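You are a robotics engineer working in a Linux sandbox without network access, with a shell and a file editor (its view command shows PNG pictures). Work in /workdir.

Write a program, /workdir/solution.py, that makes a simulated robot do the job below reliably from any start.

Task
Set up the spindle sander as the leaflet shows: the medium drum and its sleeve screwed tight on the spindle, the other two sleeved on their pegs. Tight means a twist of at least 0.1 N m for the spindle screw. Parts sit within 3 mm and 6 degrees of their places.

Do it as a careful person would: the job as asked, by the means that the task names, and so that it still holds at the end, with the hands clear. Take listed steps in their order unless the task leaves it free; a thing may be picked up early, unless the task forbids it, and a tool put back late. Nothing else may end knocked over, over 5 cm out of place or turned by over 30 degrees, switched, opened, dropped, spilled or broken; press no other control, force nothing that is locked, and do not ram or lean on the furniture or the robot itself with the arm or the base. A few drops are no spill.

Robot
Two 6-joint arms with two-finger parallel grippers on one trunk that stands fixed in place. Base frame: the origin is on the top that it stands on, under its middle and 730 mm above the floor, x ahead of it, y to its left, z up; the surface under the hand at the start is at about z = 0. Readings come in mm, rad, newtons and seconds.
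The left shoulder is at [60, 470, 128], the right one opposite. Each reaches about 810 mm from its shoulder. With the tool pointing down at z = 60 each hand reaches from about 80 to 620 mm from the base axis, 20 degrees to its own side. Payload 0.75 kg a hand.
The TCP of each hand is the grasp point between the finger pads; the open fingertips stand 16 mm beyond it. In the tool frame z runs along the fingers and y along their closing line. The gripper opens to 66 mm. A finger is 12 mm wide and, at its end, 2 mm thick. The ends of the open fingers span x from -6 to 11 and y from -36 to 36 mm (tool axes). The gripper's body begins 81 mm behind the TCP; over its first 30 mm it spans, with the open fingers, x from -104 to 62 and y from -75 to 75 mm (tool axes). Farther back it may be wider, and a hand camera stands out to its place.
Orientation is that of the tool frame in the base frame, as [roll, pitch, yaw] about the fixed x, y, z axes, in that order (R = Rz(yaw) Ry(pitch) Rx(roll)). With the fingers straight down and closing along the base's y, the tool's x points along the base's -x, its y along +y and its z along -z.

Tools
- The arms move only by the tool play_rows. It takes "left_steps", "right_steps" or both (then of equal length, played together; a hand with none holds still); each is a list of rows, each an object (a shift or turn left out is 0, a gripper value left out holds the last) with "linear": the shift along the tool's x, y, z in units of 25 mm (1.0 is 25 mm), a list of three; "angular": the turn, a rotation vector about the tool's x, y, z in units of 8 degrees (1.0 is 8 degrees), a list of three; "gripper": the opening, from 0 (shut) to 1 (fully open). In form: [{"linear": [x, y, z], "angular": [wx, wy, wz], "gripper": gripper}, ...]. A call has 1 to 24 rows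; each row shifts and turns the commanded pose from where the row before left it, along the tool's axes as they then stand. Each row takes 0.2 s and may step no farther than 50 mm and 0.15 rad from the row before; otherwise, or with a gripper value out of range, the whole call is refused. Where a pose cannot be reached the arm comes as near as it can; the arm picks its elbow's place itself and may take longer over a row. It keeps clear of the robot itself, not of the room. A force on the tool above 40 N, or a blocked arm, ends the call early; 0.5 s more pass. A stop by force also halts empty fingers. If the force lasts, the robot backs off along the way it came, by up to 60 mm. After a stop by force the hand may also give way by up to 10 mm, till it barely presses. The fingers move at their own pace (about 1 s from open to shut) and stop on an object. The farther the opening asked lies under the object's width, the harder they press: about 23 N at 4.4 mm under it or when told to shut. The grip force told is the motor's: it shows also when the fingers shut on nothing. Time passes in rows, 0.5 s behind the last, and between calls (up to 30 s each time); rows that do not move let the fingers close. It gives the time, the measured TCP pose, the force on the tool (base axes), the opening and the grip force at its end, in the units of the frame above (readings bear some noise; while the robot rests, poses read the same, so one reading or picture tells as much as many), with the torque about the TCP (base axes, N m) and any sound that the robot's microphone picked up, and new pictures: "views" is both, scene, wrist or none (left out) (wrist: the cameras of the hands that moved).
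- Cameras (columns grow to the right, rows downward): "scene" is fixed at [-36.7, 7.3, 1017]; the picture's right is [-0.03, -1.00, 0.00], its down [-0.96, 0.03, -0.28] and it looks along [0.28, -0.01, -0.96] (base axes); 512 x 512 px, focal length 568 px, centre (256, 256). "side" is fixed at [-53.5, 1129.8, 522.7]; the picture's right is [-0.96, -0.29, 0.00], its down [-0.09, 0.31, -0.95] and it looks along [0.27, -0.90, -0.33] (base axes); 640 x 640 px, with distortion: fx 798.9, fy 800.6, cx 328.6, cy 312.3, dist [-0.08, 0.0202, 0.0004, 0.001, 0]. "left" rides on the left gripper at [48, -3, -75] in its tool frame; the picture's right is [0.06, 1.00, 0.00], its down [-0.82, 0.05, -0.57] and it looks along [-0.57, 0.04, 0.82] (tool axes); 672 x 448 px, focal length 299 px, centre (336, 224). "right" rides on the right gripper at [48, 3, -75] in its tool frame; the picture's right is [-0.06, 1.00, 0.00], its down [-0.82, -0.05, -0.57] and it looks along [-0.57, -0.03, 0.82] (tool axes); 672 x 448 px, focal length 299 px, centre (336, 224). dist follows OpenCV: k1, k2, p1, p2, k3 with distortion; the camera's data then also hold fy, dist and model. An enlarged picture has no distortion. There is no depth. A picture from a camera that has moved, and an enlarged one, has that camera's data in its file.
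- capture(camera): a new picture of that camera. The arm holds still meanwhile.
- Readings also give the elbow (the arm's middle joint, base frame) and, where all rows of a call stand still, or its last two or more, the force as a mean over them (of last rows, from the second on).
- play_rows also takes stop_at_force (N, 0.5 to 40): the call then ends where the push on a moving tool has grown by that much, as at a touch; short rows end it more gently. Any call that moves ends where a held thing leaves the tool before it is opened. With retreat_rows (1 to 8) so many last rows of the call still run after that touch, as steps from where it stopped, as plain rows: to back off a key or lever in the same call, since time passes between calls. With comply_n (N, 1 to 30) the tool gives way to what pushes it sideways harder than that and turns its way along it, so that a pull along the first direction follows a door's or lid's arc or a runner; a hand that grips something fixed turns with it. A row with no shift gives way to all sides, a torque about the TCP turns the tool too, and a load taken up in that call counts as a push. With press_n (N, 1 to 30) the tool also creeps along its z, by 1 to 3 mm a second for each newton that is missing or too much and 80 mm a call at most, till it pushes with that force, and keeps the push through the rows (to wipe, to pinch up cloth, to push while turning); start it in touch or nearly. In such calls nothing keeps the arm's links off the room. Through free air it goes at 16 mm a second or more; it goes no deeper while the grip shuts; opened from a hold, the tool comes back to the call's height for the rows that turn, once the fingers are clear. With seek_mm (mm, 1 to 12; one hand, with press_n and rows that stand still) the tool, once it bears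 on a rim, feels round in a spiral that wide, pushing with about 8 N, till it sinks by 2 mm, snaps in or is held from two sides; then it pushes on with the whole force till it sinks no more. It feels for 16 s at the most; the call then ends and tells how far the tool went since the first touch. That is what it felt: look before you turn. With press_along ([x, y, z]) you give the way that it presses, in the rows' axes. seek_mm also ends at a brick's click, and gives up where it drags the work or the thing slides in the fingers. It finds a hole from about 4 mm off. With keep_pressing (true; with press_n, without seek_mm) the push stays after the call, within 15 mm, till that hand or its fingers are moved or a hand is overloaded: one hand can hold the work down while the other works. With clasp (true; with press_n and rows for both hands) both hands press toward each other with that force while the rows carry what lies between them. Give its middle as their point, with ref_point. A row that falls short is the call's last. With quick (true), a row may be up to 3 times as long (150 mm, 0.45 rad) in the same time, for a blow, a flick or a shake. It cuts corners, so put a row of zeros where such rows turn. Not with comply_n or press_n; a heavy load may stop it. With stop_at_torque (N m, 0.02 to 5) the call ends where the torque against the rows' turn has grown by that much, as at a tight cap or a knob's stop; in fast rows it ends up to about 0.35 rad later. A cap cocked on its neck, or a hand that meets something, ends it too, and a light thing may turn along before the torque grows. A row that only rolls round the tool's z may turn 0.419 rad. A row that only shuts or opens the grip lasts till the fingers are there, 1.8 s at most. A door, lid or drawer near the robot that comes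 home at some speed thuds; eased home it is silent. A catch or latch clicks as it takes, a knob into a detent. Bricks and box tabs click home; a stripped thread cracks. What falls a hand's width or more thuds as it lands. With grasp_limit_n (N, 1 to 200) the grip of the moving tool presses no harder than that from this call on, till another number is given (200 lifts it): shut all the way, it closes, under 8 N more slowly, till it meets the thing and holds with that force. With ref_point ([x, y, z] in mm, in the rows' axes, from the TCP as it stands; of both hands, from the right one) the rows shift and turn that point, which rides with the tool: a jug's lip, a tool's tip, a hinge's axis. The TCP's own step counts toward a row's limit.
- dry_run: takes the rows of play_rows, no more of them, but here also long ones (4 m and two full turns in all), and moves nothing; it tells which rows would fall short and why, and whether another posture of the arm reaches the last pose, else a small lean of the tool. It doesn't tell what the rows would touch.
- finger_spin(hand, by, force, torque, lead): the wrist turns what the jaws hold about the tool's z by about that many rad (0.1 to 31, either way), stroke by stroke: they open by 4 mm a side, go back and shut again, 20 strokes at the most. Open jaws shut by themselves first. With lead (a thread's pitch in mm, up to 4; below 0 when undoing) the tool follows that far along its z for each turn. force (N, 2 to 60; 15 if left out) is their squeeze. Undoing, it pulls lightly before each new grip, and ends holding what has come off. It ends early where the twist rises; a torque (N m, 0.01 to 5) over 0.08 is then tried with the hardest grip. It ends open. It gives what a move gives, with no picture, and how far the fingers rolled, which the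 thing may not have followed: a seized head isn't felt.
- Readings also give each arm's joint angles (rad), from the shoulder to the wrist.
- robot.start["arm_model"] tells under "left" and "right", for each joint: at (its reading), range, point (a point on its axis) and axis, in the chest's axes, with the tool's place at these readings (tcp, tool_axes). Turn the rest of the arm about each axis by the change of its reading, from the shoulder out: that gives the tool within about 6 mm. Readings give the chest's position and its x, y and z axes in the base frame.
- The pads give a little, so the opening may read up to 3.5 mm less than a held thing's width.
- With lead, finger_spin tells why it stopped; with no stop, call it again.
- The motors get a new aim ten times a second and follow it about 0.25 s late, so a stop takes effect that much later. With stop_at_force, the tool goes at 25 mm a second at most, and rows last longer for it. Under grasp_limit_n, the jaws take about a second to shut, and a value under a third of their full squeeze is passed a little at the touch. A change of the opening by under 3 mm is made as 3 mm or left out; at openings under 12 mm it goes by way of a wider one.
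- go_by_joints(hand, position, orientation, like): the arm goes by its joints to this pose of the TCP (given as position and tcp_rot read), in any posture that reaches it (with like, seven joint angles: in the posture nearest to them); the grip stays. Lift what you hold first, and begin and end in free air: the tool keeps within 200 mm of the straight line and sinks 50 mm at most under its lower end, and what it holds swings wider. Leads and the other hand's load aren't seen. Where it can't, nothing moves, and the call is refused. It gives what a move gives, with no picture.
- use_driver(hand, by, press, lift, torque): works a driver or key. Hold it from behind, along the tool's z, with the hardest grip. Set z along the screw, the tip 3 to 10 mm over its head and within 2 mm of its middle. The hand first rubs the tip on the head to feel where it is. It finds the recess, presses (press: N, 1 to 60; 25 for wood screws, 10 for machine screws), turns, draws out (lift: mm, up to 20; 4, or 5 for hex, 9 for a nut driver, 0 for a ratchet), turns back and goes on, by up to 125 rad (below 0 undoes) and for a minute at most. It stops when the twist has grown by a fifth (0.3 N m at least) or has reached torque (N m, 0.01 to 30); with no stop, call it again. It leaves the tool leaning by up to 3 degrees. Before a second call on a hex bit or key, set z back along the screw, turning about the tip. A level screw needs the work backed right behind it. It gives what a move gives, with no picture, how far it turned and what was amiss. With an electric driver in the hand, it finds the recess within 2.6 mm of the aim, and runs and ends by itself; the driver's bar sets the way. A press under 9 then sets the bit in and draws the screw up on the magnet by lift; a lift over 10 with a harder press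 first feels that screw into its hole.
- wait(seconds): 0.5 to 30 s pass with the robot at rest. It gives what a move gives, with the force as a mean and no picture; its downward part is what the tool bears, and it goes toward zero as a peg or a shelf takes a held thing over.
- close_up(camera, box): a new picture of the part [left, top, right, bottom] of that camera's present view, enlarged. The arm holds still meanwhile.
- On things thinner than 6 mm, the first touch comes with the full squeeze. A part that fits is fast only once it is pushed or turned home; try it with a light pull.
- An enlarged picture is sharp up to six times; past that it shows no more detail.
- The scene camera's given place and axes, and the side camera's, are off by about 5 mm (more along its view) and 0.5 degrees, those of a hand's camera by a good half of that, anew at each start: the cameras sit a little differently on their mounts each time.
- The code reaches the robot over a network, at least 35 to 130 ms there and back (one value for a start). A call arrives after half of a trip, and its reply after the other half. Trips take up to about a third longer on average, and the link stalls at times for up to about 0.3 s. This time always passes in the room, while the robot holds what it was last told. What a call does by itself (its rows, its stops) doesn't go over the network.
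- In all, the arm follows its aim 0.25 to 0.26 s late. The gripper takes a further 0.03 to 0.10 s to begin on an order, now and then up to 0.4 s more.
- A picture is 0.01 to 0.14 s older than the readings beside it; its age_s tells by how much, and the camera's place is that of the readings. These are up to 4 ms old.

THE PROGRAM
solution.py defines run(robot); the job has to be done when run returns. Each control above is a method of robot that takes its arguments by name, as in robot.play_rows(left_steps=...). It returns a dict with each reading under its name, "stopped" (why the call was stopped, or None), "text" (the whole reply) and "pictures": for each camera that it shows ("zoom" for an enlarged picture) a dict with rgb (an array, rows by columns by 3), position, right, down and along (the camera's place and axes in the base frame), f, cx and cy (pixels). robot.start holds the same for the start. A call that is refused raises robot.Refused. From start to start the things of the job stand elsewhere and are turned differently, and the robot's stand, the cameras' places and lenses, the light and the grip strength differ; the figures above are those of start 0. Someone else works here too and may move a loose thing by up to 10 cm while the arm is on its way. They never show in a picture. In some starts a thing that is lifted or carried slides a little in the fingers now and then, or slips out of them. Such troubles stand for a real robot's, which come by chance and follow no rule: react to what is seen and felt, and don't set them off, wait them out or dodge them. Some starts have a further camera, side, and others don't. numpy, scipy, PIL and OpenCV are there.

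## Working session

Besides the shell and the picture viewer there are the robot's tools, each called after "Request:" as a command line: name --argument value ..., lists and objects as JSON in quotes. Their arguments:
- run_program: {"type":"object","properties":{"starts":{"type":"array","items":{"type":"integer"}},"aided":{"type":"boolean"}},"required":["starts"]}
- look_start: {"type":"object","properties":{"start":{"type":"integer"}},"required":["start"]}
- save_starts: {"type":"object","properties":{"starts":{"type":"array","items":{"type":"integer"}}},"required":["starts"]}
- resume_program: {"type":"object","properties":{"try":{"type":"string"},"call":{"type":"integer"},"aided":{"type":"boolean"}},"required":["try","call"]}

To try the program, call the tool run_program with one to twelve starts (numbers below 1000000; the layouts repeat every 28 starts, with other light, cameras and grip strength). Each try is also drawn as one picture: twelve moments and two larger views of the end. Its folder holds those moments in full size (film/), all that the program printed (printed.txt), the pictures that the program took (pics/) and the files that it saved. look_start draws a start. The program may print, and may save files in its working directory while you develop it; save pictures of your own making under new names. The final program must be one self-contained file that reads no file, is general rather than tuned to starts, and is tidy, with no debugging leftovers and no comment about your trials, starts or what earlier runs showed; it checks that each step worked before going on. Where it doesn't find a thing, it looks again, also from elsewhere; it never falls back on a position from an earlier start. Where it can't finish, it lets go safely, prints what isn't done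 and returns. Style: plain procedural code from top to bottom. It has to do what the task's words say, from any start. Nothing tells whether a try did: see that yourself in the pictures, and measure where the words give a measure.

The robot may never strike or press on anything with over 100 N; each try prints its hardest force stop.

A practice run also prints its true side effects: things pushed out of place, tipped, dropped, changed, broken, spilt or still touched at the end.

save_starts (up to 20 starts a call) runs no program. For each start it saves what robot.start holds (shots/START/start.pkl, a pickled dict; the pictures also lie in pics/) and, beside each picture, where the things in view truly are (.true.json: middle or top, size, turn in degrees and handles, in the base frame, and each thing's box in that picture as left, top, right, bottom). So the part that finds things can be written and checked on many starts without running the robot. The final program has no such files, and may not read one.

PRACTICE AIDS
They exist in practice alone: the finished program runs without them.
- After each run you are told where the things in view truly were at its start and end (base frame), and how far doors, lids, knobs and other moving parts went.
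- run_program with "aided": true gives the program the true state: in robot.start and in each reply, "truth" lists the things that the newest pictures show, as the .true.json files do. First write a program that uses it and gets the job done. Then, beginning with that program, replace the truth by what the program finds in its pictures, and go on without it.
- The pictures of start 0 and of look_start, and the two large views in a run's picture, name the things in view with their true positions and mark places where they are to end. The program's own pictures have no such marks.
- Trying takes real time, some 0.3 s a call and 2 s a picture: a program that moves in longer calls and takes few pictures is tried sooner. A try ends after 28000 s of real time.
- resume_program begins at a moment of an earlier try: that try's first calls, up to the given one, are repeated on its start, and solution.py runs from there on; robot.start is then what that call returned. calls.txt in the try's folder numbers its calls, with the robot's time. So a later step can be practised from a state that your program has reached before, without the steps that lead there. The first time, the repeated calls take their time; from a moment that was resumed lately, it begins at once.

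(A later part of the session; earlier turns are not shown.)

```bash
cd /workdir && sed -n 1500,2000p solution.py
```

```text
        park(cell, arm)
    pic = bench_picture(cell.robot, cell.camera)
    pic.view = shifted(pic.view, cell.scene_shift)
    for arm in cell.arms:
        pic.free &= ~silhouette(pic, carry(tool_now(arm), 1.15 * hand_shape(FULL_OPENING)[:, :3]))
    sander, marks = spot_sander(cell, pic), [[0, 0, 0], [PLATE_END, 0, 0]]
    if sander is not None and (not cell.mapped or np.abs(carry(sander - cell.sander, marks)[:, :2]).max() > 10):
        cell.sander = sander
        if not cell.mapped:
            board, cell.leaflet = spot_board(cell, pic)
            if board is None:
                return False
            cell.board, cell.stand, cell.driver, cell.mapped = board, stand_on(board), stand_on(board), True
        cell.sander = shifted(sander, -sander_gap(cell.board, sander) * UP)
    if sought == 'driver':
        cell.driver, leaflet, sought = spot_driver(cell, pic), spot_board(cell, pic)[1], None
        cell.leaflet = cell.leaflet if leaflet is None else leaflet
    if cell.mapped:
        cell.parts.update(spot_parts(cell, pic, loose_names(cell), sought=sought))
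    return cell.mapped


# ---------------------------------------------------------------- choosing a hand and a grasp

def grasp_pose(name, lean):
    """The tool's pose in a part's frame when it holds the part at that lean."""
    axes = pointing_down(0, lean)
    return frame(axes, THINGS[name].grip * UP - axes @ THINGS[name].pad)


def lean_of(grasp):
    """The lean at which the tool holds a part, from the part's pose in its frame."""
    return np.arctan2(-grasp[0, 2], -grasp[2, 2])


def tip_level(tool, opening=0):
    """The height of the fingertips' lowest corner."""
    return carry(tool, FINGER_TIP + [[x, y * (opening / 2 + 2), 0] for x in (-5, 5) for y in (-1, 1)])[:, 2].min()


def way_out(tool):
    """The steepest direction in which the tool can leave a part that lies between its fingers."""
    return unit(UP - tool[:3, 1] * tool[2, 1])


def way_back(tool):
    """The direction in which the tool backs off a part so that its camera keeps that in view."""
    return -tool[:3, 2] if tool[2, 0] < 0 else way_out(tool)


def foot_level(name, pose):
    """The height of a part's lowest point."""
    part, slant = THINGS[name], np.hypot(*pose[:2, 2])
    rims = [(0, SHANK_RADIUS), (SHANK_LENGTH, part.r)] if name == 'screw' else [(0, part.r), (part.h, part.r)]
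    return min(pose[2, 3] + z * pose[2, 2] - radius * slant for z, radius in rims)


def off_the_ground(name, pose, tool):
    """A grasp raised so that the fingertips stay above what the part lies or leans on."""
    floor = foot_level(name, pose)
    if name == 'washer' and abs(floor - BOARD_TOP - STANDS[name][2]) < 4:
        floor = BOARD_TOP
    if 0.4 < abs(pose[2, 2]) < 0.96 and floor < BOARD_TOP / 2:
        floor += BOARD_TOP
    low = floor + 0.3 - tip_level(tool, opening_for(name) * (abs(tool[2, 1]) > 0.1))
    return shifted(tool, max(low, 0) / way_out(tool)[2] * way_out(tool))


def opening_for(name, crosswise=False):
    """The opening that clears a part. The screw needs less of it if the fingers are known to close across it."""
    return (21 if crosswise else 34) if name == 'screw' else min(FULL_OPENING, 2 * THINGS[name].r + 18)


def release_level(name, grasp):
    """The level on the sander at which a part is let go."""
    return max(PARTS[name].seat[2], PARTS[name].stop - tip_level(invert(grasp)))


def pose_cost(solids, hand, tool, heights, shape):
    """How awkward the poses at these heights above a tool pose are; infinite if one cannot be taken."""
    joints = [joints_of(hand, shifted(tool, height * way_out(tool))) for height in heights]
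    room = min(joint_room(q) for q in joints)
    if room < 0.02:
        return np.inf
    gaps = np.min([room_to(solids, hand, q, shape) for q in joints], axis=0)
    ends = carry(tool, shape[:FINGER_END_POINTS, :3])
    for back, half, row in zip(solids.back[:SURFACES], solids.half, gaps):
        if carry(back, ends)[:, 2].min() > half[2] - 6:
            row[:FINGER_END_POINTS] = np.inf
    ledge, gaps = gaps[:SURFACES, :FINGER_END_POINTS // 2].min(), gaps.min(1)
    if gaps.min() < -4:
        return np.inf
    crowding = np.sum(8 / (np.clip(gaps, 0, 30) + 2) - 0.25 - 2 * np.minimum(gaps, 0)) + 3 * max(6.5 - ledge, 0)
    failures = sum(other == hand and np.abs(q - joints[0]).max() < 0.25 for other, q in solids.shunned)
    return 0.3 / (min(room, 0.5) + 0.05) + crowding + 0.1 * abs(joints[0][5]) + 2 * failures ** 2


def shun(cell, arm, tool):
    """Notes a pose at which something went wrong, so that other ways are preferred."""
    cell.shunned.append((arm.hand, joints_of(arm.hand, tool)))


def best_pick(solids, hand, name, pose, lean):
    """The cost, the part's pose and the tool's pose of the best way to take a part at that lean."""
    part, shape = PARTS[name], hand_shape(opening_for(name, crosswise=True))
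    ends = [pose] if name in ('screw', 'clamp disc') else [pose, pose @ frame(about_y(np.pi), part.h * UP)]
    choices = [(np.inf, None, None)]
    for end in ends:
        for heading in np.arctan2(-end[2, 1], -end[2, 0]) + HEADINGS:
            turned = end @ frame(about_z(heading))
            tool = turned @ grasp_pose(name, lean)
            if tool[2, 2] < -np.cos(52 * DEG) and abs(tool[2, 1]) < (0.51 if part.h > 30 else 0.13):
                tool = off_the_ground(name, turned, tool)
                cost = pose_cost(solids, hand, tool, (0, 25, 60), shape) + 2 * (1 + tool[2, 2]) + 7.5 * abs(tool[2, 1])
                choices.append((cost + 1.0 * (cost < np.inf and headroom(hand, tool) < 90), turned, tool))
    return min(choices, key=lambda choice: choice[0])


def headroom(hand, tool, way=UP):
    """How far the tool can go one way from a pose, up to 100 mm."""
    return next((h for h in range(100, 0, -10) if joint_room(joints_of(hand, shifted(tool, h * way))) > 0), 0)


def look_pose(solids, hand, tool):
    """The pose backed off from a grasp, from which the camera overlooks the part and what is round it."""
    way, shape = way_back(tool), hand_shape(FULL_OPENING)
    poses = [shifted(tool, rise * way_out(tool) + (100 - rise) * way) for rise in (0, 25, 50)]
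    poses += [shifted(tool, height * way_out(tool)) for height in (80, 70)]
    costs = [pose_cost(solids, hand, pose, (0,), shape) + i for i, pose in enumerate(poses)]
    return poses[np.argmin(costs)] if min(costs) < np.inf else shifted(tool, 60 * way_out(tool))


def best_seat(cell, solids, arm, name, grasp):
    """The cost and the held part's pose of the best heading at which to fit it with the sander in view."""
    part, shape = PARTS[name], hand_shape(2 * PARTS[name].r + 5)
    level = release_level(name, grasp)
    heights = np.linspace(0, max(part.entry + 35 - level, 50), 3)
    pic = Record(**{**vars(arm.camera), 'free': arm.camera.free.copy(), 'held': (name, invert(arm.mount) @ grasp)})
    mask_fingers(pic, arm.mount, 2 * part.r)
    seats = [seat_pose(cell.sander, name, level) @ frame(about_z(heading)) for heading in HEADINGS]
    choices = [(pose_cost(solids, arm.hand, seat @ invert(grasp), heights, shape), seat) for seat in seats]
    best = np.inf, None
    for cost, seat in sorted(choices, key=lambda choice: choice[0]):
        if cost < best[0]:
            views = [seat @ frame(origin=(part.entry + h - level) * UP) @ invert(grasp) @ arm.mount for h in (-5, 20)]
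            count = min(len(visible_edges(pic, invert(view) @ cell.sander, lambda eye: sander_edges(eye, cell.fitted)))
                        for view in views)
            if count > 34 and cost + (45 / count) ** 4 < best[0]:
                best = cost + (45 / count) ** 4, seat
    return best


def fitting_leans(name):
    """The leans at which a part may be fitted, each with its cost. At these the camera sees its lower end."""
    if name == 'screw':
        return [(lean * DEG, abs(lean + 50) / 10) for lean in (-62, -58, -54, -50, -46, -42)]
    if PARTS[name].h > 30:
        return [(lean * DEG, abs(lean) / 12) for lean in (-60, -52, -45, -30, 0, 8, 15, 22, 30)]
    return [(lean * DEG, abs(lean) / 7) for lean in (-30, -22, -15, -8, 0, 8, 15, 22, 30)]


def fitting_ways(cell, solids, name):
    """The arms and leans with which a part can be fitted, each with its cost, the cheapest first."""
    ways = [(cost + best_seat(cell, solids, arm, name, invert(grasp_pose(name, lean)))[0], arm, lean)
            for arm in cell.arms for lean, cost in fitting_leans(name)]
    return sorted((way for way in ways if way[0] < np.inf), key=lambda way: way[0])


def plan_pick(solids, ways, name, pose):
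    """The cheapest of the ways, with the pick from a pose counted in; the cost is infinite if there is none."""
    best = Record(cost=np.inf)
    for cost, arm, lean in ways:
        if cost + 0.5 < best.cost:
            pick_cost, turned, tool = best_pick(solids, arm.hand, name, pose, lean)
            if cost + pick_cost < best.cost:
                best = Record(cost=cost + pick_cost, arm=arm, pose=turned, tool=tool, lean=lean, rest=None)
    return best


def rough_picks(cell, solids, pose):
    """For each arm the best way to take the screw by its middle, any way round, only to move it."""
    shape, ends, picks = hand_shape(opening_for('screw')), carry(pose, [[0, 0, 0], SHANK_LENGTH * UP]), []
    pose = pose @ frame(about_z(np.arctan2(-pose[2, 1], -pose[2, 0])))
    headings = np.r_[np.arctan2(pose[1, 2], pose[0, 2]) + HEADINGS, np.arctan2(*cell.board[1::-1, 0]) + HEADINGS[::6]]
    for arm in cell.arms:
        choices = []
        for heading, lean, aside in product(headings, ROUGH_LEANS, (0, -4, 4)):
            axes = pointing_down(heading, lean)
            pad = np.add(PARTS['screw'].pad, [aside - 1, 0, 0])
            tool = off_the_ground('screw', pose, frame(axes, middle_of('screw', pose) - axes @ pad))
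            askew = abs(np.sin(2 * angle_between(axes[:, 1], pose[:3, 2])))
            hidden = distances(solids, ends + 9 * unit((tool @ arm.mount)[:3, 3] - ends)).min() < 2
            cost = pose_cost(solids, arm.hand, tool, (0, 20, 40), shape) + abs(aside) / 5
            cost += 3 * (2 * askew + abs(lean) + hidden)
            choices.append(Record(cost=AWKWARD + cost, arm=arm, pose=pose, tool=tool, lean=lean))
        picks.append(min(choices, key=lambda choice: choice.cost))
    return picks


def free_spots(cell, solids, name):
    """Places on the board that are clear of everything, spread well apart, the most open first."""
    reach = np.subtract(BOARD_HALF, 40)
    spots = carry(cell.board, [(x, y, 0) for x in np.linspace(-reach[0], reach[0], 13)
                               for y in np.linspace(-reach[1], reach[1], 37)])
    room = np.minimum(distances(solids, spots + 5 * UP)[2:].min(0) - THINGS[name].r, 70)
    chosen = []
    for i in np.argsort(np.linalg.norm(spots - REST_NEAR, axis=1) / 20 - room):
        if room[i] > 18 and all(np.linalg.norm(spots[i] - spot) > 50 for spot in chosen):
            chosen.append(spots[i])
    return chosen


def rests_at(name, spot, lying):
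    """The poses in which a part can be set down on a spot, in groups that differ only by a turn about its axis."""
    if not lying:
        return [[resting(name, spot, spot[2], heading) for heading in HEADINGS]]
    tilt = SCREW_TILT if name == 'screw' else np.pi / 2
    return [[resting(name, spot, spot[2], heading, tilt) @ frame(about_z(spin)) for spin in (0, np.pi)]
            for heading in HEADINGS[::2]]


def rest_cost(solids, hand, name, grasp, rest):
    tool = rest @ invert(grasp)
    if tool[2, 2] > 0.01:
        return np.inf
    shape = hand_shape(opening_for(name), name if name == 'driver' else None, grasp)
    return pose_cost(solids, hand, tool, (0, 25, 50), shape) + 2 * (1 + tool[2, 2])


def rest_choices(cell, solids, name, away_from=None):
    """Groups of poses in which a part could be set down, each with what that costs in itself."""
    spots = [spot for spot in free_spots(cell, solids, name)
             if away_from is None or np.linalg.norm(spot - away_from) > 150]
    standing = [(0, group) for spot in spots[:24] for group in rests_at(name, spot, False)]
    lying = [(3 * (name != 'screw'), group) for spot in spots[:12] for group in rests_at(name, spot, True)]
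    return lying if name in ('screw', 'driver') else standing + lying if PARTS[name].h > 30 else standing


def easiest_rest(cell, solids, hand, name, grasp):
    """The pose in which a held part is set down most easily. If none bears it, it is left to tip over."""
    tipping = [set_on(name, pointing_down(heading) @ grasp[:3, :3], spot, spot[2])
               for spot in free_spots(cell, solids, name)[:12] for heading in HEADINGS[::2]]
    choices = [(extra + rest_cost(solids, hand, name, grasp, pose), pose)
               for extra, group in [*rest_choices(cell, solids, name), (3 * AWKWARD, tipping)] for pose in group]
    return min(choices, key=lambda choice: choice[0])[1]


def plan_move(cell, name, away_from=None):
    """The cheapest way to take a part to its seat or, if that is awkward, to a rest from which it is easier.

    With away_from, the part is only to be cleared from that place.
    """
    solids, pose = solids_of(cell, but=name), cell.parts[name]
    ways = fitting_ways(cell, solids, name)
    best = plan_pick(solids, ways if away_from is None else [], name, pose)
    if best.cost < AWKWARD:
        return best
    most = 135 if name == 'screw' else 90 if PARTS[name].h > 30 else 45
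    picks = [plan_pick(solids, [(AWKWARD / 2, arm, lean * DEG)], name, pose)
             for arm in cell.arms for lean in range(-most, most + 1, 15)]
    picks += rough_picks(cell, solids, pose) if name == 'screw' else []
    for extra, group in rest_choices(cell, solids, name, away_from):
        choices = [(extra + pick.cost + rest_cost(solids, pick.arm.hand, name, invert(pick.tool) @ pick.pose, rest),
                    pick, rest) for pick in picks if extra + pick.cost + 2.5 < best.cost for rest in group]
        cost, pick, rest = min(choices, key=lambda choice: choice[0], default=(np.inf, None, None))
        if cost + 1.5 < best.cost:
            cost += plan_pick(solids, ways, name, rest).cost
            if cost < best.cost:
                best = Record(**{**vars(pick), 'cost': cost, 'rest': rest})
    pick = min(picks, key=lambda pick: pick.cost)
    if best.cost == np.inf and pick.cost < np.inf and ways and away_from is None:
        rest = easiest_rest(cell, solids, pick.arm.hand, name, invert(pick.tool) @ pick.pose)
        best = Record(**{**vars(pick), 'rest': rest})
    return best


# ---------------------------------------------------------------- picking and fitting

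def miss_of(arm, goal, point):
    """The way from a point of the tool to where the goal pose has it."""
    return carry(goal, point) - carry(tool_now(arm), point)


def sink(arm, goal, point, axis=UP, push=5):
    """Lowers the tool along an axis to a pose or till it pushes with that force. Returns how far it stays short."""
    free = arm.force @ axis
    beyond = max(-2.5, (goal - tool_aimed(arm))[:3, 3] @ axis)
    for step in range(10):
        if not go_straight(arm, shifted(goal, -beyond * axis), 6):
            break
        short = -miss_of(arm, goal, point) @ axis
        if short < 0.7 or arm.force @ axis - free > push or beyond > 12:
            break
        lag = arm.aim - arm.trim - arm.q
        arm.trim = arm.trim + 0.35 * np.clip(lag, -0.012, 0.012) * [0, 1, 0, 0, 0, 0]
        beyond += np.clip(0.4 * short, 1, 3)
    return -miss_of(arm, goal, point) @ axis


def rise(arm, height, axis=UP, step=12):
    """Lifts the tool along an axis, as far as the arm reaches. Returns whether the move ran to its end."""
    tool = tool_aimed(arm)
    return go_straight(arm, shifted(tool, min(height, max(headroom(arm.hand, tool, axis), 10)) * axis), step)


def holding(arm, name):
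    if name == 'screw':
        return SHANK_RADIUS < arm.width < PARTS[name].h + 3
    return -5 < arm.width - 2 * THINGS[name].r < 2


def still_held(arm):
    """Whether the hand still holds what it took. If that has slipped out, the hand counts as empty."""
    if arm.held and not holding(arm, arm.held):
        print(f'The {arm.held} slipped out of the fingers.')
        arm.held = None
    return arm.held is not None


def shift_of(name, old, new):
    """How far a part's ends have moved between two poses."""
    ends = [[0, 0, 0], [0, 0, max(PARTS[name].h, PARTS[name].r)]]
    a, b = carry(old, ends), carry(new, ends)
    return min(np.linalg.norm(a - other, axis=1).max() for other in ([b, b[::-1]] if PARTS[name].h > 30 else [b]))


def look_over(cell, arm, name):
    """Updates the map from a hand's camera. Returns how far things round the named part stood off it, or None."""
    part, seen = PARTS[name], spot_parts(cell, snap(arm), loose_names(cell), 0.45)
    expected = seen.pop(name, cell.parts[name])
    pose = find_part(arm, name, expected, 12, 0.7)
    if pose is None:
        pic = snap(arm, middle_of(name, expected), np.hypot(part.r, part.h / 2) + 45)
        on_sander = foot_level(name, expected) > BOARD_TOP + 11
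        pose = spot_parts(cell, pic, [name], 0.25, name if on_sander else None).get(name)
    if pose is not None:
        seen[name] = pose
    shifts = [shift_of(other, cell.parts[other], pose) if other in cell.parts else np.inf
              for other, pose in seen.items() if np.linalg.norm(pose[:3, 3] - expected[:3, 3]) < 130]
    cell.parts.update(seen)
    return max(shifts) if name in seen else None


def viewpoint(cell, place):
    """The arm and the tool's pose from which a camera looks down on a place most easily. The pose may be None."""
    solids, shape, choices = solids_of(cell), hand_shape(FULL_OPENING), []
    for arm in cell.arms:
        for heading in heading_from(arm.hand, place) + np.arange(-90, 91, 30) * DEG:
            for slant in np.array([12, 25, 38, 50]) * DEG:
                tool = camera_over(arm, place, heading, slant, 250)
                choices.append((pose_cost(solids, arm.hand, tool, (-25, 0), shape) + 2 * slant, arm, tool))
    cost, arm, tool = min(choices, key=lambda choice: choice[0])
    return arm, tool if cost < np.inf else None


def bring_hand(cell, arm, tool):
    """Parks the other arm and takes this one's open hand to a pose. Returns whether it got there."""
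    for other in cell.arms:
        if other is not arm:
            park(cell, other)
    return travel(cell, arm, tool, FULL_OPENING)


def approach(cell, name, away_from):
    """Brings a hand over a part. Returns the plan for it, or None if the part is not where the map has it."""
    for attempt in range(5):
        plan = plan_move(cell, name, away_from)
        if plan.cost < np.inf:
            arm, view = plan.arm, look_pose(solids_of(cell, but=name), plan.arm.hand, plan.tool)
        else:
            arm, view = viewpoint(cell, middle_of(name, cell.parts[name]))
            if view is None or attempt:
                break
        if not bring_hand(cell, arm, view):
            shun(cell, arm, plan.tool if plan.cost < np.inf else view)
            continue
        shift = look_over(cell, arm, name)
        if shift is None:
            return None
        if shift < 7 and plan.cost < np.inf:
            break
    return plan


def reach_for(arm, name, pose, tool):
    """Guides the open fingers round a part. Returns its pose as last seen, or None if they did not get there."""
    part, way = PARTS[name], way_out(tool)
    top = carry(pose, [[0, 0, 0], [0, 0, part.h]])[:, 2].max() + part.r * np.hypot(*pose[:2, 2])
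    hover = top + 9 - tip_level(tool)
    grasp, leeway = invert(pose) @ tool, [1.0, 2.0] if name == 'screw' else [2.0, min(2.0, 31.2 - part.r)]
    for height, reach in ((hover + 25, 9), (hover, 4)):
        if not come_down(arm, shifted(tool, min(height, headroom(arm.hand, tool, way)) * way), 0.9):
            return None
        pose = find_part(arm, name, pose, reach)
        if pose is None:
            return None
        tool = off_the_ground(name, pose, pose @ grasp)
    for attempt in range(6):
        miss = miss_of(arm, tool, part.pad)
        if abs(miss @ tool[:3, 1]) < leeway[1] and abs(miss @ np.cross(way, tool[:3, 1])) < leeway[0]:
            break
        if not come_down(arm, shifted(tool, hover * way)):
            return None
    short = sink(arm, tool, part.pad, way)
    return pose if short < 3 else None


def pick(cell, arm, name, pose, tool):
    """Takes a part with the planned grasp. Returns whether the hand holds it, lifted."""
    opening = opening_for(name, crosswise=abs(tool[:3, 1] @ pose[:3, 2]) < 0.2)
    set_opening(arm, opening)
    pose = reach_for(arm, name, pose, tool)
    if pose is not None:
        set_opening(arm, 0, grasp_limit_n=PARTS[name].squeeze)
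        if holding(arm, name):
            arm.held, arm.grasp = name, invert(tool_now(arm)) @ pose
            if abs(arm.grasp[1, 2]) < 0.2:
                arm.grasp = frame(about_y(np.arctan2(arm.grasp[0, 2], arm.grasp[2, 2])), arm.grasp[:3, 3] * [1, 0, 1])
            del cell.parts[name]
            rise(arm, 100, pose[:3, 2] if pose[2, 2] > 0.99 else UP)
            if still_held(arm):
                return True
        set_opening(arm, opening)
    shun(cell, arm, tool)
    rise(arm, 80, way_out(tool))
    return False


def put_down(cell, arm, rest=None):
    """Sets the held part down in that pose or, failing that, wherever is easiest, and lets it go."""
    name = arm.held
    if name in PARTS and holding(arm, name) and abs(arm.grasp[1, 2]) < 0.3:
        measure_grasp(arm)
    for attempt in range(4):
        solids = solids_of(cell)
        if not still_held(arm):
            break
        if rest is None or rest_cost(solids, arm.hand, name, arm.grasp, rest) == np.inf:
            rest = easiest_rest(cell, solids, arm.hand, name, arm.grasp)
        tool = off_the_ground(name, rest, rest @ invert(arm.grasp))
        if travel(cell, arm, shifted(tool, 50 * UP)) and come_down(arm, shifted(tool, 12 * UP), 0.9):
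            sink(arm, shifted(tool, -3 * UP), THINGS[name].pad, push=4)
            rest = shifted(rest, (tool_now(arm) @ arm.grasp - rest)[:3, 3] * [1, 1, 0])
            if name in PARTS:
                cell.parts[name] = rest
            else:
                cell.driver = rest
            break
        shun(cell, arm, tool)
        rise(arm, 40)
        rest = None
    arm.held = None
    set_opening(arm, opening_for(name))
    rise(arm, 100)


def tool_for(arm, seat):
    """The tool's pose that puts the held part on a seat while turning it as little as can be."""
    axes = tool_aimed(arm)[:3, :3] @ arm.grasp[:3, :3]
    return frame(swing(axes[:, 2], seat[:3, 2]) @ axes, seat[:3, 3]) @ invert(arm.grasp)


def sight(cell, arm, sander, reach, entered=False):
    """The sander's pose from a new picture; None if that is unclear or the held part has turned or gone."""
    pic, axis = snap(arm), arm.grasp[:3, 2]
    if not holding(arm, arm.held):
        return None
    if entered and arm.held.endswith('sleeve'):
        known = top_unmoved(arm, pic)
    else:
        known = grasp_unchanged(arm, pic) or measure_grasp(arm)
    if not known or angle_between(axis, arm.grasp[:3, 2]) > 8 * DEG:
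        return None
    pic.held = arm.held, invert(arm.mount) @ arm.grasp
    return find_sander(cell, pic, sander, reach)


def held_on(arm, sander, name):
    """The held part's pose over its seat, with heights counted as on the sander."""
    return invert(seat_pose(sander, name, 0)) @ tool_now(arm) @ arm.grasp


def enter(cell, arm, name):
    """Guides the held part's lower end over its post. Returns the sander's pose as last seen, or None on failure."""
    part, sander = PARTS[name], cell.sander
    for attempt, (height, gain, reach) in enumerate([(20, 1.0, 24), (9, 0.8, 6)] + [(4.5, 0.6, 0)] * 14, -2):
        if not come_down(arm, tool_for(arm, seat_pose(sander, name, part.entry + height)), gain):
            return None
        sander = sight(cell, arm, sander, reach)
        if sander is None:
            return None
        miss = np.hypot(*held_on(arm, sander, name)[:2, 3])
        if attempt > 1 and miss > 8:
            return None
        if attempt >= 0 and miss < 0.7 + 0.05 * attempt:
            level = max(release_level(name, arm.grasp), part.entry - 6)
            sink(arm, tool_for(arm, seat_pose(sander, name, level)), arm.grasp[:3, 3], sander[:3, 2])
            sander = sight(cell, arm, sander, 0, entered=True)
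            if sander is None or held_on(arm, sander, name)[2, 3] < min(level + 3.2, part.entry - 0.5):
                return sander
    return None
```

```bash
cd /workdir && sed -n 2000,2505p solution.py
```

```text
    return None


def fit_on(cell, arm, name, seat):
    """Carries the held part to a pose on its seat and lets it go there. Returns whether it got that far."""
    part, axis = PARTS[name], cell.sander[:3, 2]
    above = shifted(seat, (part.entry + 35 - release_level(name, arm.grasp)) * axis) @ invert(arm.grasp)
    sander = enter(cell, arm, name) if travel(cell, arm, above) else None
    if sander is None:
        return False
    level = release_level(name, arm.grasp)
    goal, free = tool_for(arm, seat_pose(sander, name, level)), arm.force @ axis
    if held_on(arm, sander, name)[2, 3] > level + 10:
        if not go_straight(arm, shifted(goal, 6 * axis), 5, stop_at_force=18) or arm.force @ axis > free + 6.5:
            return False
    short = sink(arm, goal, arm.grasp[:3, 3], axis)
    if short > 8:
        return False
    set_opening(arm, 2 * part.r + 6)
    arm.held = None
    tip = carry(invert(sander) @ tool_now(arm), FINGER_TIP)
    rise(arm, max(part.entry, part.seat[2] + part.h) + 25 - tip[2], axis)
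    return True


# ---------------------------------------------------------------- tightening the screw

def fit_driver(pic, guess, lowest, reach):
    """The driver's pose in the camera's frame, searched within reach pixels, or None."""
    guess = guess @ frame(origin=DRIVER.grip * UP)
    scales = 1 + np.linspace(-1, 1, 5) * reach / 400
    tilts = np.linspace(-1, 1, 3) * 0.07 if reach < 40 else np.linspace(-1, 1, 5) * 0.16
    for patched in (True, False):
        outline = handle_outline(lowest, patched)
        starts = [slide_outline(pic, variants(guess @ nudge([0, 0, z, 0, tilt, 0]), np.zeros(3), scales), outline,
                                reach, False) for z in (-10, 0, 10) for tilt in tilts]
        pose, share, _ = max((fit_outline(pic, start, outline, [3, 3, 3, 0.03, 0.04, 0.04], (8, 6, 4, 3, 2), False)
                              for start in [guess, *starts]), key=lambda found: found[1])
        if share > 0.7:
            return pose @ frame(origin=-DRIVER.grip * UP)
    return None


def measure_driver(arm, lowest=0):
    """Measures how the driver sits in the fingers. Returns whether it was seen there."""
    pic = snap(arm)
    for reach in (10, 60):
        pose = fit_driver(pic, invert(arm.mount) @ arm.grasp, lowest, reach)
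        if pose is not None:
            arm.grasp = arm.mount @ pose
            return holding(arm, 'driver')
    return False


def look_past_driver(arm, place, radius):
    pic = snap(arm, place, radius)
    pic.held = 'driver', invert(arm.mount) @ arm.grasp
    return pic


def find_head(arm, expected, reach):
    """The pose of the screw head's top, searched within reach mm by way of the disc under it, or None."""
    screw, disc = PARTS['screw'], PARTS['clamp disc']

    def disc_outline(eye):
        edges = part_edges('clamp disc', eye)
        return edges[np.hypot(edges[:, 0], edges[:, 1]) > disc.r - 2]

    def head_outline(eye):
        return screw_edges(eye + screw.h * UP, False) - np.r_[screw.h * UP, 0, 0, 0]

    pic = look_past_driver(arm, carry(expected, -8 * UP), disc.r + 4 + reach)
    guess = invert(pic.view) @ expected @ frame(origin=-(disc.h + 7) * UP)
    starts = [slide_outline(pic, [pose], disc_outline, int((reach + 2) * pic.f / guess[2, 3]))
              for pose in variants(guess, np.zeros(3), (0.97, 0.985, 1, 1.015, 1.03))]
    below, share, _ = max((fit_outline(pic, start, disc_outline, [3, 3, 4, 0.003, 0.003, 0.001]) for start in starts),
                          key=lambda found: found[1])
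    head, head_share, _ = max((fit_outline(pic, below @ frame(origin=(disc.h + height) * UP), head_outline,
                                           [0.3, 0.3, 2, 0.002, 0.002, 0.001], (4, 3, 2)) for height in (4, 6, 8, 10)),
                              key=lambda found: found[1])
    return pic.view @ head if share > 0.4 and head_share > 0.5 else None


def find_socket(arm, expected, reach):
    """The pose of the mouth of the driver's hole in its block, searched within reach mm, or None."""
    def outline(eye):
        return np.vstack([rectangle_edges([0, 0, 0], BLOCK_HALF[::-1], 4), circle_edges([0, 0, 0], SOCKET_RADIUS, 60)])

    pic = look_past_driver(arm, expected[:3, 3], 50 + reach)
    guess = invert(pic.view) @ expected
    starts = variants(guess, np.zeros(3), turns=[(0, 0, a * DEG) for a in (-6, -3, 0, 3, 6)])
    guess = slide_outline(pic, starts, outline, int((reach + 2) * pic.f / guess[2, 3]))
    pose, share, _ = fit_outline(pic, guess, outline, [3, 3, 3, 0.003, 0.003, 0.04])
    return pic.view @ pose if share > 0.45 else None


def aim_driver(cell, arm, find, target, leeway):
    """Brings the driver's tip just over a target. Returns the target's pose as last seen, or None."""
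    solids, shape, axis = solids_of(cell, arm), hand_shape(2 * DRIVER.r), target[:3, 2]
    headings = HEADINGS if find is find_head else [0]
    tools = [target @ frame(about_z(heading)) @ invert(arm.grasp) for heading in headings]
    tool = min(tools, key=lambda tool: pose_cost(solids, arm.hand, tool, (-15, 15, 45), shape))
    if not travel(cell, arm, shifted(tool, 45 * axis)):
        return None
    for height, gain, reach in [(28, 0.9, 16), (14, 0.8, 5)] + [(5, 0.6, 2)] * 10:
        come_down(arm, tool_for(arm, shifted(target, height * axis)), gain)
        target = find(arm, target, reach) if measure_driver(arm) else None
        if target is None:
            return None
        over = invert(target) @ tool_now(arm) @ arm.grasp
        if height < 10 and np.hypot(*over[:2, 3]) < leeway:
            return target
        leeway += 0.05
    return None


def in_block(cell):
    return cell.driver is not None and cell.driver[2, 2] > 0.9


def grip_driver(cell, arm, driver, lowest):
    """Shuts the fingers on the driver at that pose and lifts it. They let go again if it is not between them."""
    set_opening(arm, 0, grasp_limit_n=DRIVER.squeeze)
    arm.grasp = invert(tool_now(arm)) @ driver
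    if measure_driver(arm, lowest) or not in_block(cell) and holding(arm, 'driver'):
        arm.held, cell.driver = 'driver', None
        rise(arm, SOCKET_DEPTH + 36, step=8)
        measure_driver(arm)
    else:
        leave_driver(cell, arm)


def leave_driver(cell, arm):
    set_opening(arm, FULL_OPENING)
    arm.held = None
    go_straight(arm, shifted(tool_aimed(arm), 12 * cell.driver[:3, 0] + 90 * UP), 10)


def draw_driver(cell, arm):
    """Takes the driver out of its block by its sides, so that the camera sees its tip."""
    grasp = grasp_pose('driver', DRIVER_LEAN)
    backed = shifted(grasp, [14, 0, 0])
    if not bring_hand(cell, arm, shifted(cell.driver @ backed, (headroom(arm.hand, cell.driver @ backed) + 5) * UP)):
        return
    for height, reach in ((85, 100), (60, 20)):
        come_down(arm, shifted(cell.driver @ backed, height * UP), 0.9)
        pic = snap(arm)
        pose = fit_driver(pic, invert(pic.view) @ cell.driver, SOCKET_DEPTH, reach)
        if pose is None:
            return
        driver = pic.view @ pose
        cell.stand = cell.driver = frame(swing(driver[:3, 2], UP) @ driver[:3, :3], driver[:3, 3])
    if go_straight(arm, shifted(driver @ grasp, 8 * UP), 8):
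        go_straight(arm, shifted(driver @ grasp, 0.7 * miss_of(arm, tool_aimed(arm), DRIVER.pad)), 4)
        grip_driver(cell, arm, driver, SOCKET_DEPTH)
    else:
        leave_driver(cell, arm)


def search_driver(cell):
    """Looks for the driver with the scene camera, then with the hands' cameras."""
    survey(cell, 'driver')
    for place in [cell.sander[:3, 3], *carry(cell.board, [(x, y, 0) for x, y in ROUND_BOARD])]:
        arm, view = viewpoint(cell, place) if cell.driver is None else (None, None)
        if view is not None and bring_hand(cell, arm, view):
            cell.driver = spot_driver(cell, snap(arm))


def fallen_stances(cell):
    """Poses of the fallen driver's grip that look alike to the scene camera, lying flat or propped up.

    They come in groups, each with how usual it is and its leeway.
    """
    def lying(axis, place, roll=0):
        return frame(about_z(np.arctan2(axis[1], axis[0])) @ about_y(np.arccos(axis[2])) @ about_z(np.pi + roll), place)

    scene, axis = Record(view=shifted(cell.camera.view, cell.scene_shift)), cell.driver[:3, 2]
    ray = unit(carry(cell.driver, DRIVER.grip * UP) - scene.view[:3, 3])
    flat = [[lying(about_z(a * DEG) @ unit(axis * [end, end, 0]), handle_place(cell, scene, ray))
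             for a in range(-12, 13, 3)] for end in (1, -1)]
    slopes = [turn(slope * DEG * unit(np.cross(ray, axis))) @ axis for slope in range(-60, 61, 6)]
    propped = [lying(slope, at_level(scene, ray, level), roll * DEG) for slope in slopes if abs(slope[2]) < 0.85
               for level in range(21, 150, 12) for roll in (-30, 0, 30)]
    return [(1.1, flat[0], FLAT_DOUBT), (0.93, flat[1], FLAT_DOUBT),
            *((1, propped[i::9], PROPPED_DOUBT) for i in range(9))]


def match_fallen(cell, pic):
    """The fallen driver's pose as a hand's camera shows it, or None. A hidden or end-on outline counts for less."""
    likeness, outline, found = likeness_of('blue', tints(pic, 0.5)), handle_outline(0, False), []
    for usual, guesses, doubt in fallen_stances(cell):
        pose, share = match(pic, guesses, outline, 40, doubt)
        eye, driver = carry(invert(pose), pic.view[:3, 3]), pose @ frame(origin=-DRIVER.grip * UP)
        shown = len(visible_edges(pic, invert(pic.view) @ pose, outline)) / len(outline(eye))
        sureness = np.minimum([handle_colour(pic, likeness, driver) / 0.22, np.hypot(*unit(eye)[:2]) / 0.6], 1).prod()
        found.append((usual * share * shown ** 0.3 * sureness, driver))
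    score, driver = max(found, key=lambda choice: choice[0])
    return driver if score > 0.55 else spot_driver(cell, pic)


def sight_driver(cell):
    """Corrects the fallen driver's pose from a hand's camera."""
    arm, view = viewpoint(cell, carry(cell.driver, HANDLE_LOW * UP))
    if view is not None and bring_hand(cell, arm, view):
        pic = snap(arm)
        pose = match_fallen(cell, pic)
        cell.driver = cell.driver if pose is None else pose


def fallen_grasp(level, lean, turned, raised=0, roll=0):
    """The tool's pose in the frame of the fallen driver, with the camera toward its tip or turned round."""
    place = frame(about_z(roll * DEG) @ turn([turned * np.pi, 0, 0]), [raised, 0, level])
    return place @ shifted(grasp_pose('driver', DRIVER_LEAN + lean * DEG), -DRIVER.grip * UP)


def plan_lift(cell, solids):
    """The cheapest way to pick the fallen driver up; the cost is infinite if there is none."""
    plans = []
    for arm, opening in product(cell.arms, (FULL_OPENING, DRIVER_OPENING)):
        shape = hand_shape(opening)
        for level, lean, turned, raised in product(range(-20, 31, 10), range(-56, 43, 14), (0, 1), (0, 8, 15)):
            grasp = fallen_grasp(DRIVER_BALANCE + level, lean, turned, raised)
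            fit = arm.hand == DRIVER_HAND and abs(lean) < 20 and not raised and not turned and level > -15
            cost = abs(level) / 8 + raised / 5 + abs(lean) / 20 + AWKWARD * (not fit) + (FULL_OPENING - opening) / 6
            tool = cell.driver @ grasp
            cost += pose_cost(solids, arm.hand, tool, (0, 30, 70), shape) - 4 * tool[2, 2]
            plans.append(Record(cost=cost, arm=arm, grasp=grasp, opening=opening, fit=fit, pull=None))
    return min(plans, key=lambda plan: plan.cost)


def free_pulls(cell, solids):
    """The shifts that best draw the fallen driver, tip first, to where its handle has room, each with its cost."""
    levels = np.linspace(0, DRIVER.h, 12)
    line, handle = carry(cell.driver, np.outer(levels, UP)), levels > NOSE_LOW
    heading, found = np.arctan2(-cell.driver[1, 2], -cell.driver[0, 2]), []
    for bend, length in product(range(-90, 91, 15), (50, 90, 130)):
        pull = about_z(heading + bend * DEG) @ [length, 0, 15]
        room = np.array([distances(solids, line + share * pull)[2:] - np.where(handle, DRIVER.r, SHAFT_RADIUS)
                         for share in np.linspace(0, 1, 6)])
        outside = np.abs(carry(invert(cell.board), line[handle] + pull)[:, :2]) - BOARD_HALF
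        if (room.min(2) > np.minimum(room[0].min(1), 0) - 5).all():
            cost = (50 - min(room[-1][:, handle].min(), 50)) / 4 + np.clip(outside.max() + 20, 0, 40) / 10
            found.append((cost + abs(bend) / 30 + length / 100, pull))
    return sorted(found, key=lambda choice: choice[0])[:8]


def plan_pull(cell, solids):
    """The cheapest way to draw the fallen driver into the open by its shaft."""
    shape, plans = hand_shape(SHAFT_OPENING), [Record(cost=np.inf)]
    for (cost, pull), arm in product(free_pulls(cell, solids), cell.arms):
        for level, lean, turned, roll in product((30, 50, 70), (-42, -14, 14), (0, 1), (-25, 0, 25)):
            grasp = fallen_grasp(level, lean, turned, roll=roll)
            way = [pose_cost(solids, arm.hand, shifted(cell.driver @ grasp, share * pull), (0, 70), shape)
                   for share in (0, 0.5, 1)]
            plans.append(Record(cost=2 * AWKWARD + cost + max(way) + (abs(roll) + 70 - level) / 20 - turned,
                                arm=arm, grasp=grasp, opening=SHAFT_OPENING, pull=pull))
    return min(plans, key=lambda plan: plan.cost)


def driver_rest(cell, arm):
    """The pose in which to lay the held driver down so that it can be taken up for work."""
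    solids, shape, grasp = solids_of(cell), hand_shape(FULL_OPENING), fallen_grasp(DRIVER_BALANCE, 0, 0)
    rests = [rest @ frame(origin=(DRIVER.h / 2 - DRIVER_BALANCE) * UP) for spot in free_spots(cell, solids, 'driver')
             for _, rest in rests_at('driver', spot, True)]
    return min(rests, default=None, key=lambda rest: rest_cost(solids, arm.hand, 'driver', arm.grasp, rest)
               + min(pose_cost(solids, DRIVER_HAND, rest @ grasp, (0, 30, 70), shape), 3 * AWKWARD)
               + np.linalg.norm(carry(rest, DRIVER_BALANCE * UP) - DRIVER_REST_NEAR) / 100)


def reach_fallen(cell, plan):
    """Guides the open fingers round the fallen driver. Returns whether they got there."""
    arm, tool = plan.arm, cell.driver @ plan.grasp
    if not bring_hand(cell, arm, shifted(tool, max(headroom(arm.hand, tool), 70) * UP)):
        return False
    for height, reach in ((70, 39), (45, 15)):
        come_down(arm, shifted(tool, height * way_out(tool)), 0.9)
        pic = snap(arm)
        pose = fit_driver(pic, invert(pic.view) @ cell.driver, 0, reach)
        cell.driver = cell.driver if pose is None else pic.view @ pose
        tool = cell.driver @ plan.grasp
    set_opening(arm, plan.opening)
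    for attempt in range(3):
        come_down(arm, shifted(tool, 40 * way_out(tool)))
        if abs(miss_of(arm, tool, DRIVER.pad) @ tool[:3, 1]) < 2:
            break
    short = sink(arm, tool, DRIVER.pad, way_out(tool))
    return short < 12


def lift_driver(cell):
    """Picks the fallen driver up, draws it into the open or clears the way to it. Returns False if none can be done.

    If it can only be taken in a grasp that is unfit for work, it is laid down in a better place.
    """
    sight_driver(cell)
    solids = solids_of(Record(**{**vars(cell), 'driver': None}))
    plan = plan_lift(cell, solids)
    if plan.cost > 2.5 * AWKWARD:
        plan = min(plan, plan_pull(cell, solids), key=lambda plan: plan.cost)
    if plan.cost == np.inf:
        return clear_round(cell, carry(cell.driver, DRIVER_BALANCE * UP))
    arm, tool = plan.arm, cell.driver @ plan.grasp
    reached = reach_fallen(cell, plan)
    if reached and plan.pull is None:
        grip_driver(cell, arm, cell.driver, 0)
    elif reached:
        set_opening(arm, 0, grasp_limit_n=DRIVER.squeeze)
        go_straight(arm, shifted(tool_aimed(arm), plan.pull), 5, stop_at_force=20)
        set_opening(arm, plan.opening)
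    if not arm.held:
        shun(cell, arm, tool)
        rise(arm, 80)
    elif not plan.fit or abs(lean_of(arm.grasp) - DRIVER_LEAN) > 21 * DEG:
        put_down(cell, arm, driver_rest(cell, arm))
    return True


def fetch_driver(cell, arm):
    """Gets the driver into the hand from its block or from where it has fallen. Returns whether the hand holds it."""
    for attempt in range(7):
        if still_held(arm):
            return True
        if not in_block(cell) or attempt > 1:
            rise(arm, 60)
            search_driver(cell)
        if in_block(cell):
            draw_driver(cell, arm)
        elif cell.driver is None and attempt > 0 or cell.driver is not None and not lift_driver(cell):
            break
    return still_held(arm)


def press_driver(arm, head, force):
    """Presses the driver on the screw, which makes it run, while it gets on. Returns whether its clutch let go."""
    depths = [-np.inf] * 2
    for spell in range(6):
        take_readings(arm, arm.robot.play_rows(**{arm.hand + '_steps': [{}] * 20}, press_n=force,
                                               press_along=(-arm.grasp[:3, 2]).tolist()))
        tip = carry(invert(head) @ tool_now(arm), arm.grasp[:3, 3])
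        depths.append(-tip[2])
        if 'click' in arm.heard or arm.stopped or depths[-1] < depths[-3] + 0.6 or np.linalg.norm(tip) > 28:
            break
    return 'click' in arm.heard


def drive_screw(cell, arm, force):
    """Runs the screw home and draws the driver off it. Returns whether the clutch let go on the seated screw."""
    expected = seat_pose(cell.sander, 'screw') @ frame(origin=(PARTS['screw'].h + 4) * UP)
    head = aim_driver(cell, arm, find_head, expected, 0.7)
    if head is None:
        return False
    axis = head[:3, 2]
    sink(arm, tool_for(arm, shifted(head, -2 * axis)), arm.grasp[:3, 3], axis)
    slack = arm.torque @ axis
    clicked = press_driver(arm, head, force)
    for step in range(5):
        if arm.torque @ axis > slack + 0.12:
            go_straight(arm, tool_aimed(arm) @ arm.grasp @ frame(about_z(DEG)) @ invert(arm.grasp), 8)
    for step in range(12):
        if carry(invert(head) @ tool_now(arm), arm.grasp[:3, 3])[2] < 22:
            go_straight(arm, shifted(tool_aimed(arm), 15 * axis), 8)
    settle(arm, arm.q)
    return clicked


def return_driver(cell, arm):
    """Sets the driver back into its block. Returns whether it stands there."""
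    mouth = aim_driver(cell, arm, find_socket, cell.stand @ frame(origin=SOCKET_DEPTH * UP), 1.0)
    if mouth is None:
        return False
    cell.stand, tip = mouth @ frame(origin=-SOCKET_DEPTH * UP), arm.grasp[:3, 3]
    if sink(arm, tool_for(arm, shifted(mouth, -12 * UP)), tip) < 6:
        go_straight(arm, tool_for(arm, shifted(cell.stand, 6 * UP)), 5, stop_at_force=20)
        sink(arm, tool_for(arm, cell.stand), tip)
    if measure_driver(arm, SOCKET_DEPTH) and carry(invert(cell.stand) @ tool_now(arm), arm.grasp[:3, 3])[2] < 15:
        cell.driver = cell.stand
        leave_driver(cell, arm)
        return True
    rise(arm, SOCKET_DEPTH + 20)
    return False


def tighten(cell):
    """Tightens the screw with the driver and puts that back. Returns whether the screw is tight."""
    arm, tight = cell.arms[HANDS.index(DRIVER_HAND)], False
    for attempt in range(5):
        if tight or not fetch_driver(cell, arm):
            break
        tight = drive_screw(cell, arm, DRIVER_PRESS + attempt)
    for attempt in range(5):
        if in_block(cell) or not fetch_driver(cell, arm) or return_driver(cell, arm):
            break
    if arm.held:
        put_down(cell, arm)
    if not in_block(cell):
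        print('Not done: the screwdriver is not back in its block.')
    return tight


# ---------------------------------------------------------------- the job

def new_cell(robot):
    """What is known of the bench. Till it is mapped, things are taken to stand in its middle."""
    board = frame(origin=BENCH_MIDDLE + BOARD_TOP * UP)
    return Record(robot=robot, arms=[new_arm(robot, hand) for hand in HANDS], mapped=False,
                  camera=as_picture(robot.start['pictures']['scene']), scene_shift=np.zeros(3),
                  board=board, sander=shifted(board, -SANDER_FOOT * UP), stand=stand_on(board), driver=None,
                  leaflet=None, parts={}, fitted=[], shunned=[], misses={name: [] for name in PARTS})


def check_seat(cell, arm, name):
    """Looks whether a part rests on its seat and notes where it is. Returns whether it does."""
    pose, height = find_on_post(cell, arm, name)
    if -SEATED < height < SEATED + (SCREW_LOOSE if name == 'screw' else 2 * (PARTS[name].h > 30)):
        cell.fitted.append(name)
        cell.parts.pop(name, None)
    elif pose is not None:
        cell.parts.setdefault(name, pose)
    return name in cell.fitted


def search(cell, name):
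    """Looks for a part with the scene camera, then with the hands' cameras. Returns whether it was found."""
    survey(cell, name)
    if name in cell.parts:
        offset = middle_of(name, invert(seat_pose(cell.sander, name)) @ cell.parts[name])
        if np.hypot(*offset[:2]) > 25:
            return True
    seat = carry(cell.sander, [*PARTS[name].seat[:2], 0])
    beside = sorted(carry(cell.sander, [(x, y, SANDER_FOOT) for x, y in BESIDE_SANDER]), key=lambda place: -place[0])
    for place in [seat, *beside, *carry(cell.board, [(x, y, 0) for x, y in ROUND_BOARD])]:
        arm, view = viewpoint(cell, place)
        if view is not None and bring_hand(cell, arm, view):
            if place is seat and check_seat(cell, arm, name):
                return True
            if name not in cell.parts:
                pic = snap(arm, place, 120 if place is seat else 0)
                cell.parts.update(spot_parts(cell, pic, [name], 0.22, name))
        if name in cell.parts:
            return True
    return False


def move(cell, name, away_from=None):
    """Takes a part one move on: to its seat or to a better place. Returns False if there is no way to take it."""
    plan = approach(cell, name, away_from)
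    if plan is None:
        cell.misses[name].append(middle_of(name, cell.parts.pop(name)))
        return True
    if plan.cost == np.inf:
        return False
    arm = plan.arm
    if not pick(cell, arm, name, plan.pose, plan.tool):
        return True
    for attempt in range(3 if plan.rest is None else 0):
        measure_grasp(arm)
        cost, seat = best_seat(cell, solids_of(cell), arm, name, arm.grasp)
        if cost == np.inf or all(abs(lean_of(arm.grasp) - usual) > 6 * DEG for usual, _ in fitting_leans(name)):
            break
        if fit_on(cell, arm, name, seat):
            check_seat(cell, arm, name)
            return True
        if not holding(arm, name):
            break
        shun(cell, arm, seat @ invert(arm.grasp))
        rise(arm, max(PARTS[name].entry + 35 - held_on(arm, cell.sander, name)[2, 3], 20), cell.sander[:3, 2])
        if attempt == 1:
            survey(cell)
    put_down(cell, arm, plan.rest)
    return True


def clear_round(cell, place, but=None):
    """Moves away one of the parts that stand close to a place. Returns False if none can be."""
    gaps = {name: np.linalg.norm(middle_of(name, pose) - place) for name, pose in cell.parts.items() if name != but}
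    return any(move(cell, name, place) for name in sorted(gaps, key=gaps.get)[:2] if gaps[name] < 130)


def install(cell, name):
    """Gets a part from wherever it is onto its seat. Returns whether it rests there."""
    dead_ends = 0
    for attempt in range(18):
        if name not in cell.parts and not (search(cell, name) or search(cell, name)):
            break
        if not (name in cell.fitted or move(cell, name) or clear_round(cell, middle_of(name, cell.parts[name]), name)):
            dead_ends += 1
            del cell.parts[name]
        if name in cell.fitted or dead_ends > 3:
            break
    return name in cell.fitted


def run(robot):
    cell = new_cell(robot)
    steps = [*list(PARTS)[:6], 'tighten', *list(PARTS)[6:]]
    try:
        ready = any(survey(cell) and calibrate(cell) for attempt in range(3))
        while ready and steps and (tighten(cell) if steps[0] == 'tighten' else install(cell, steps[0])):
            steps.pop(0)
    except robot.Refused as refusal:
        print('A move was refused:', refusal)
    for arm in cell.arms:
        if arm.held:
            put_down(cell, arm)
        park(cell, arm)
    print('Not done: ' + ', '.join(steps) if steps else 'The sander is set up.')
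```

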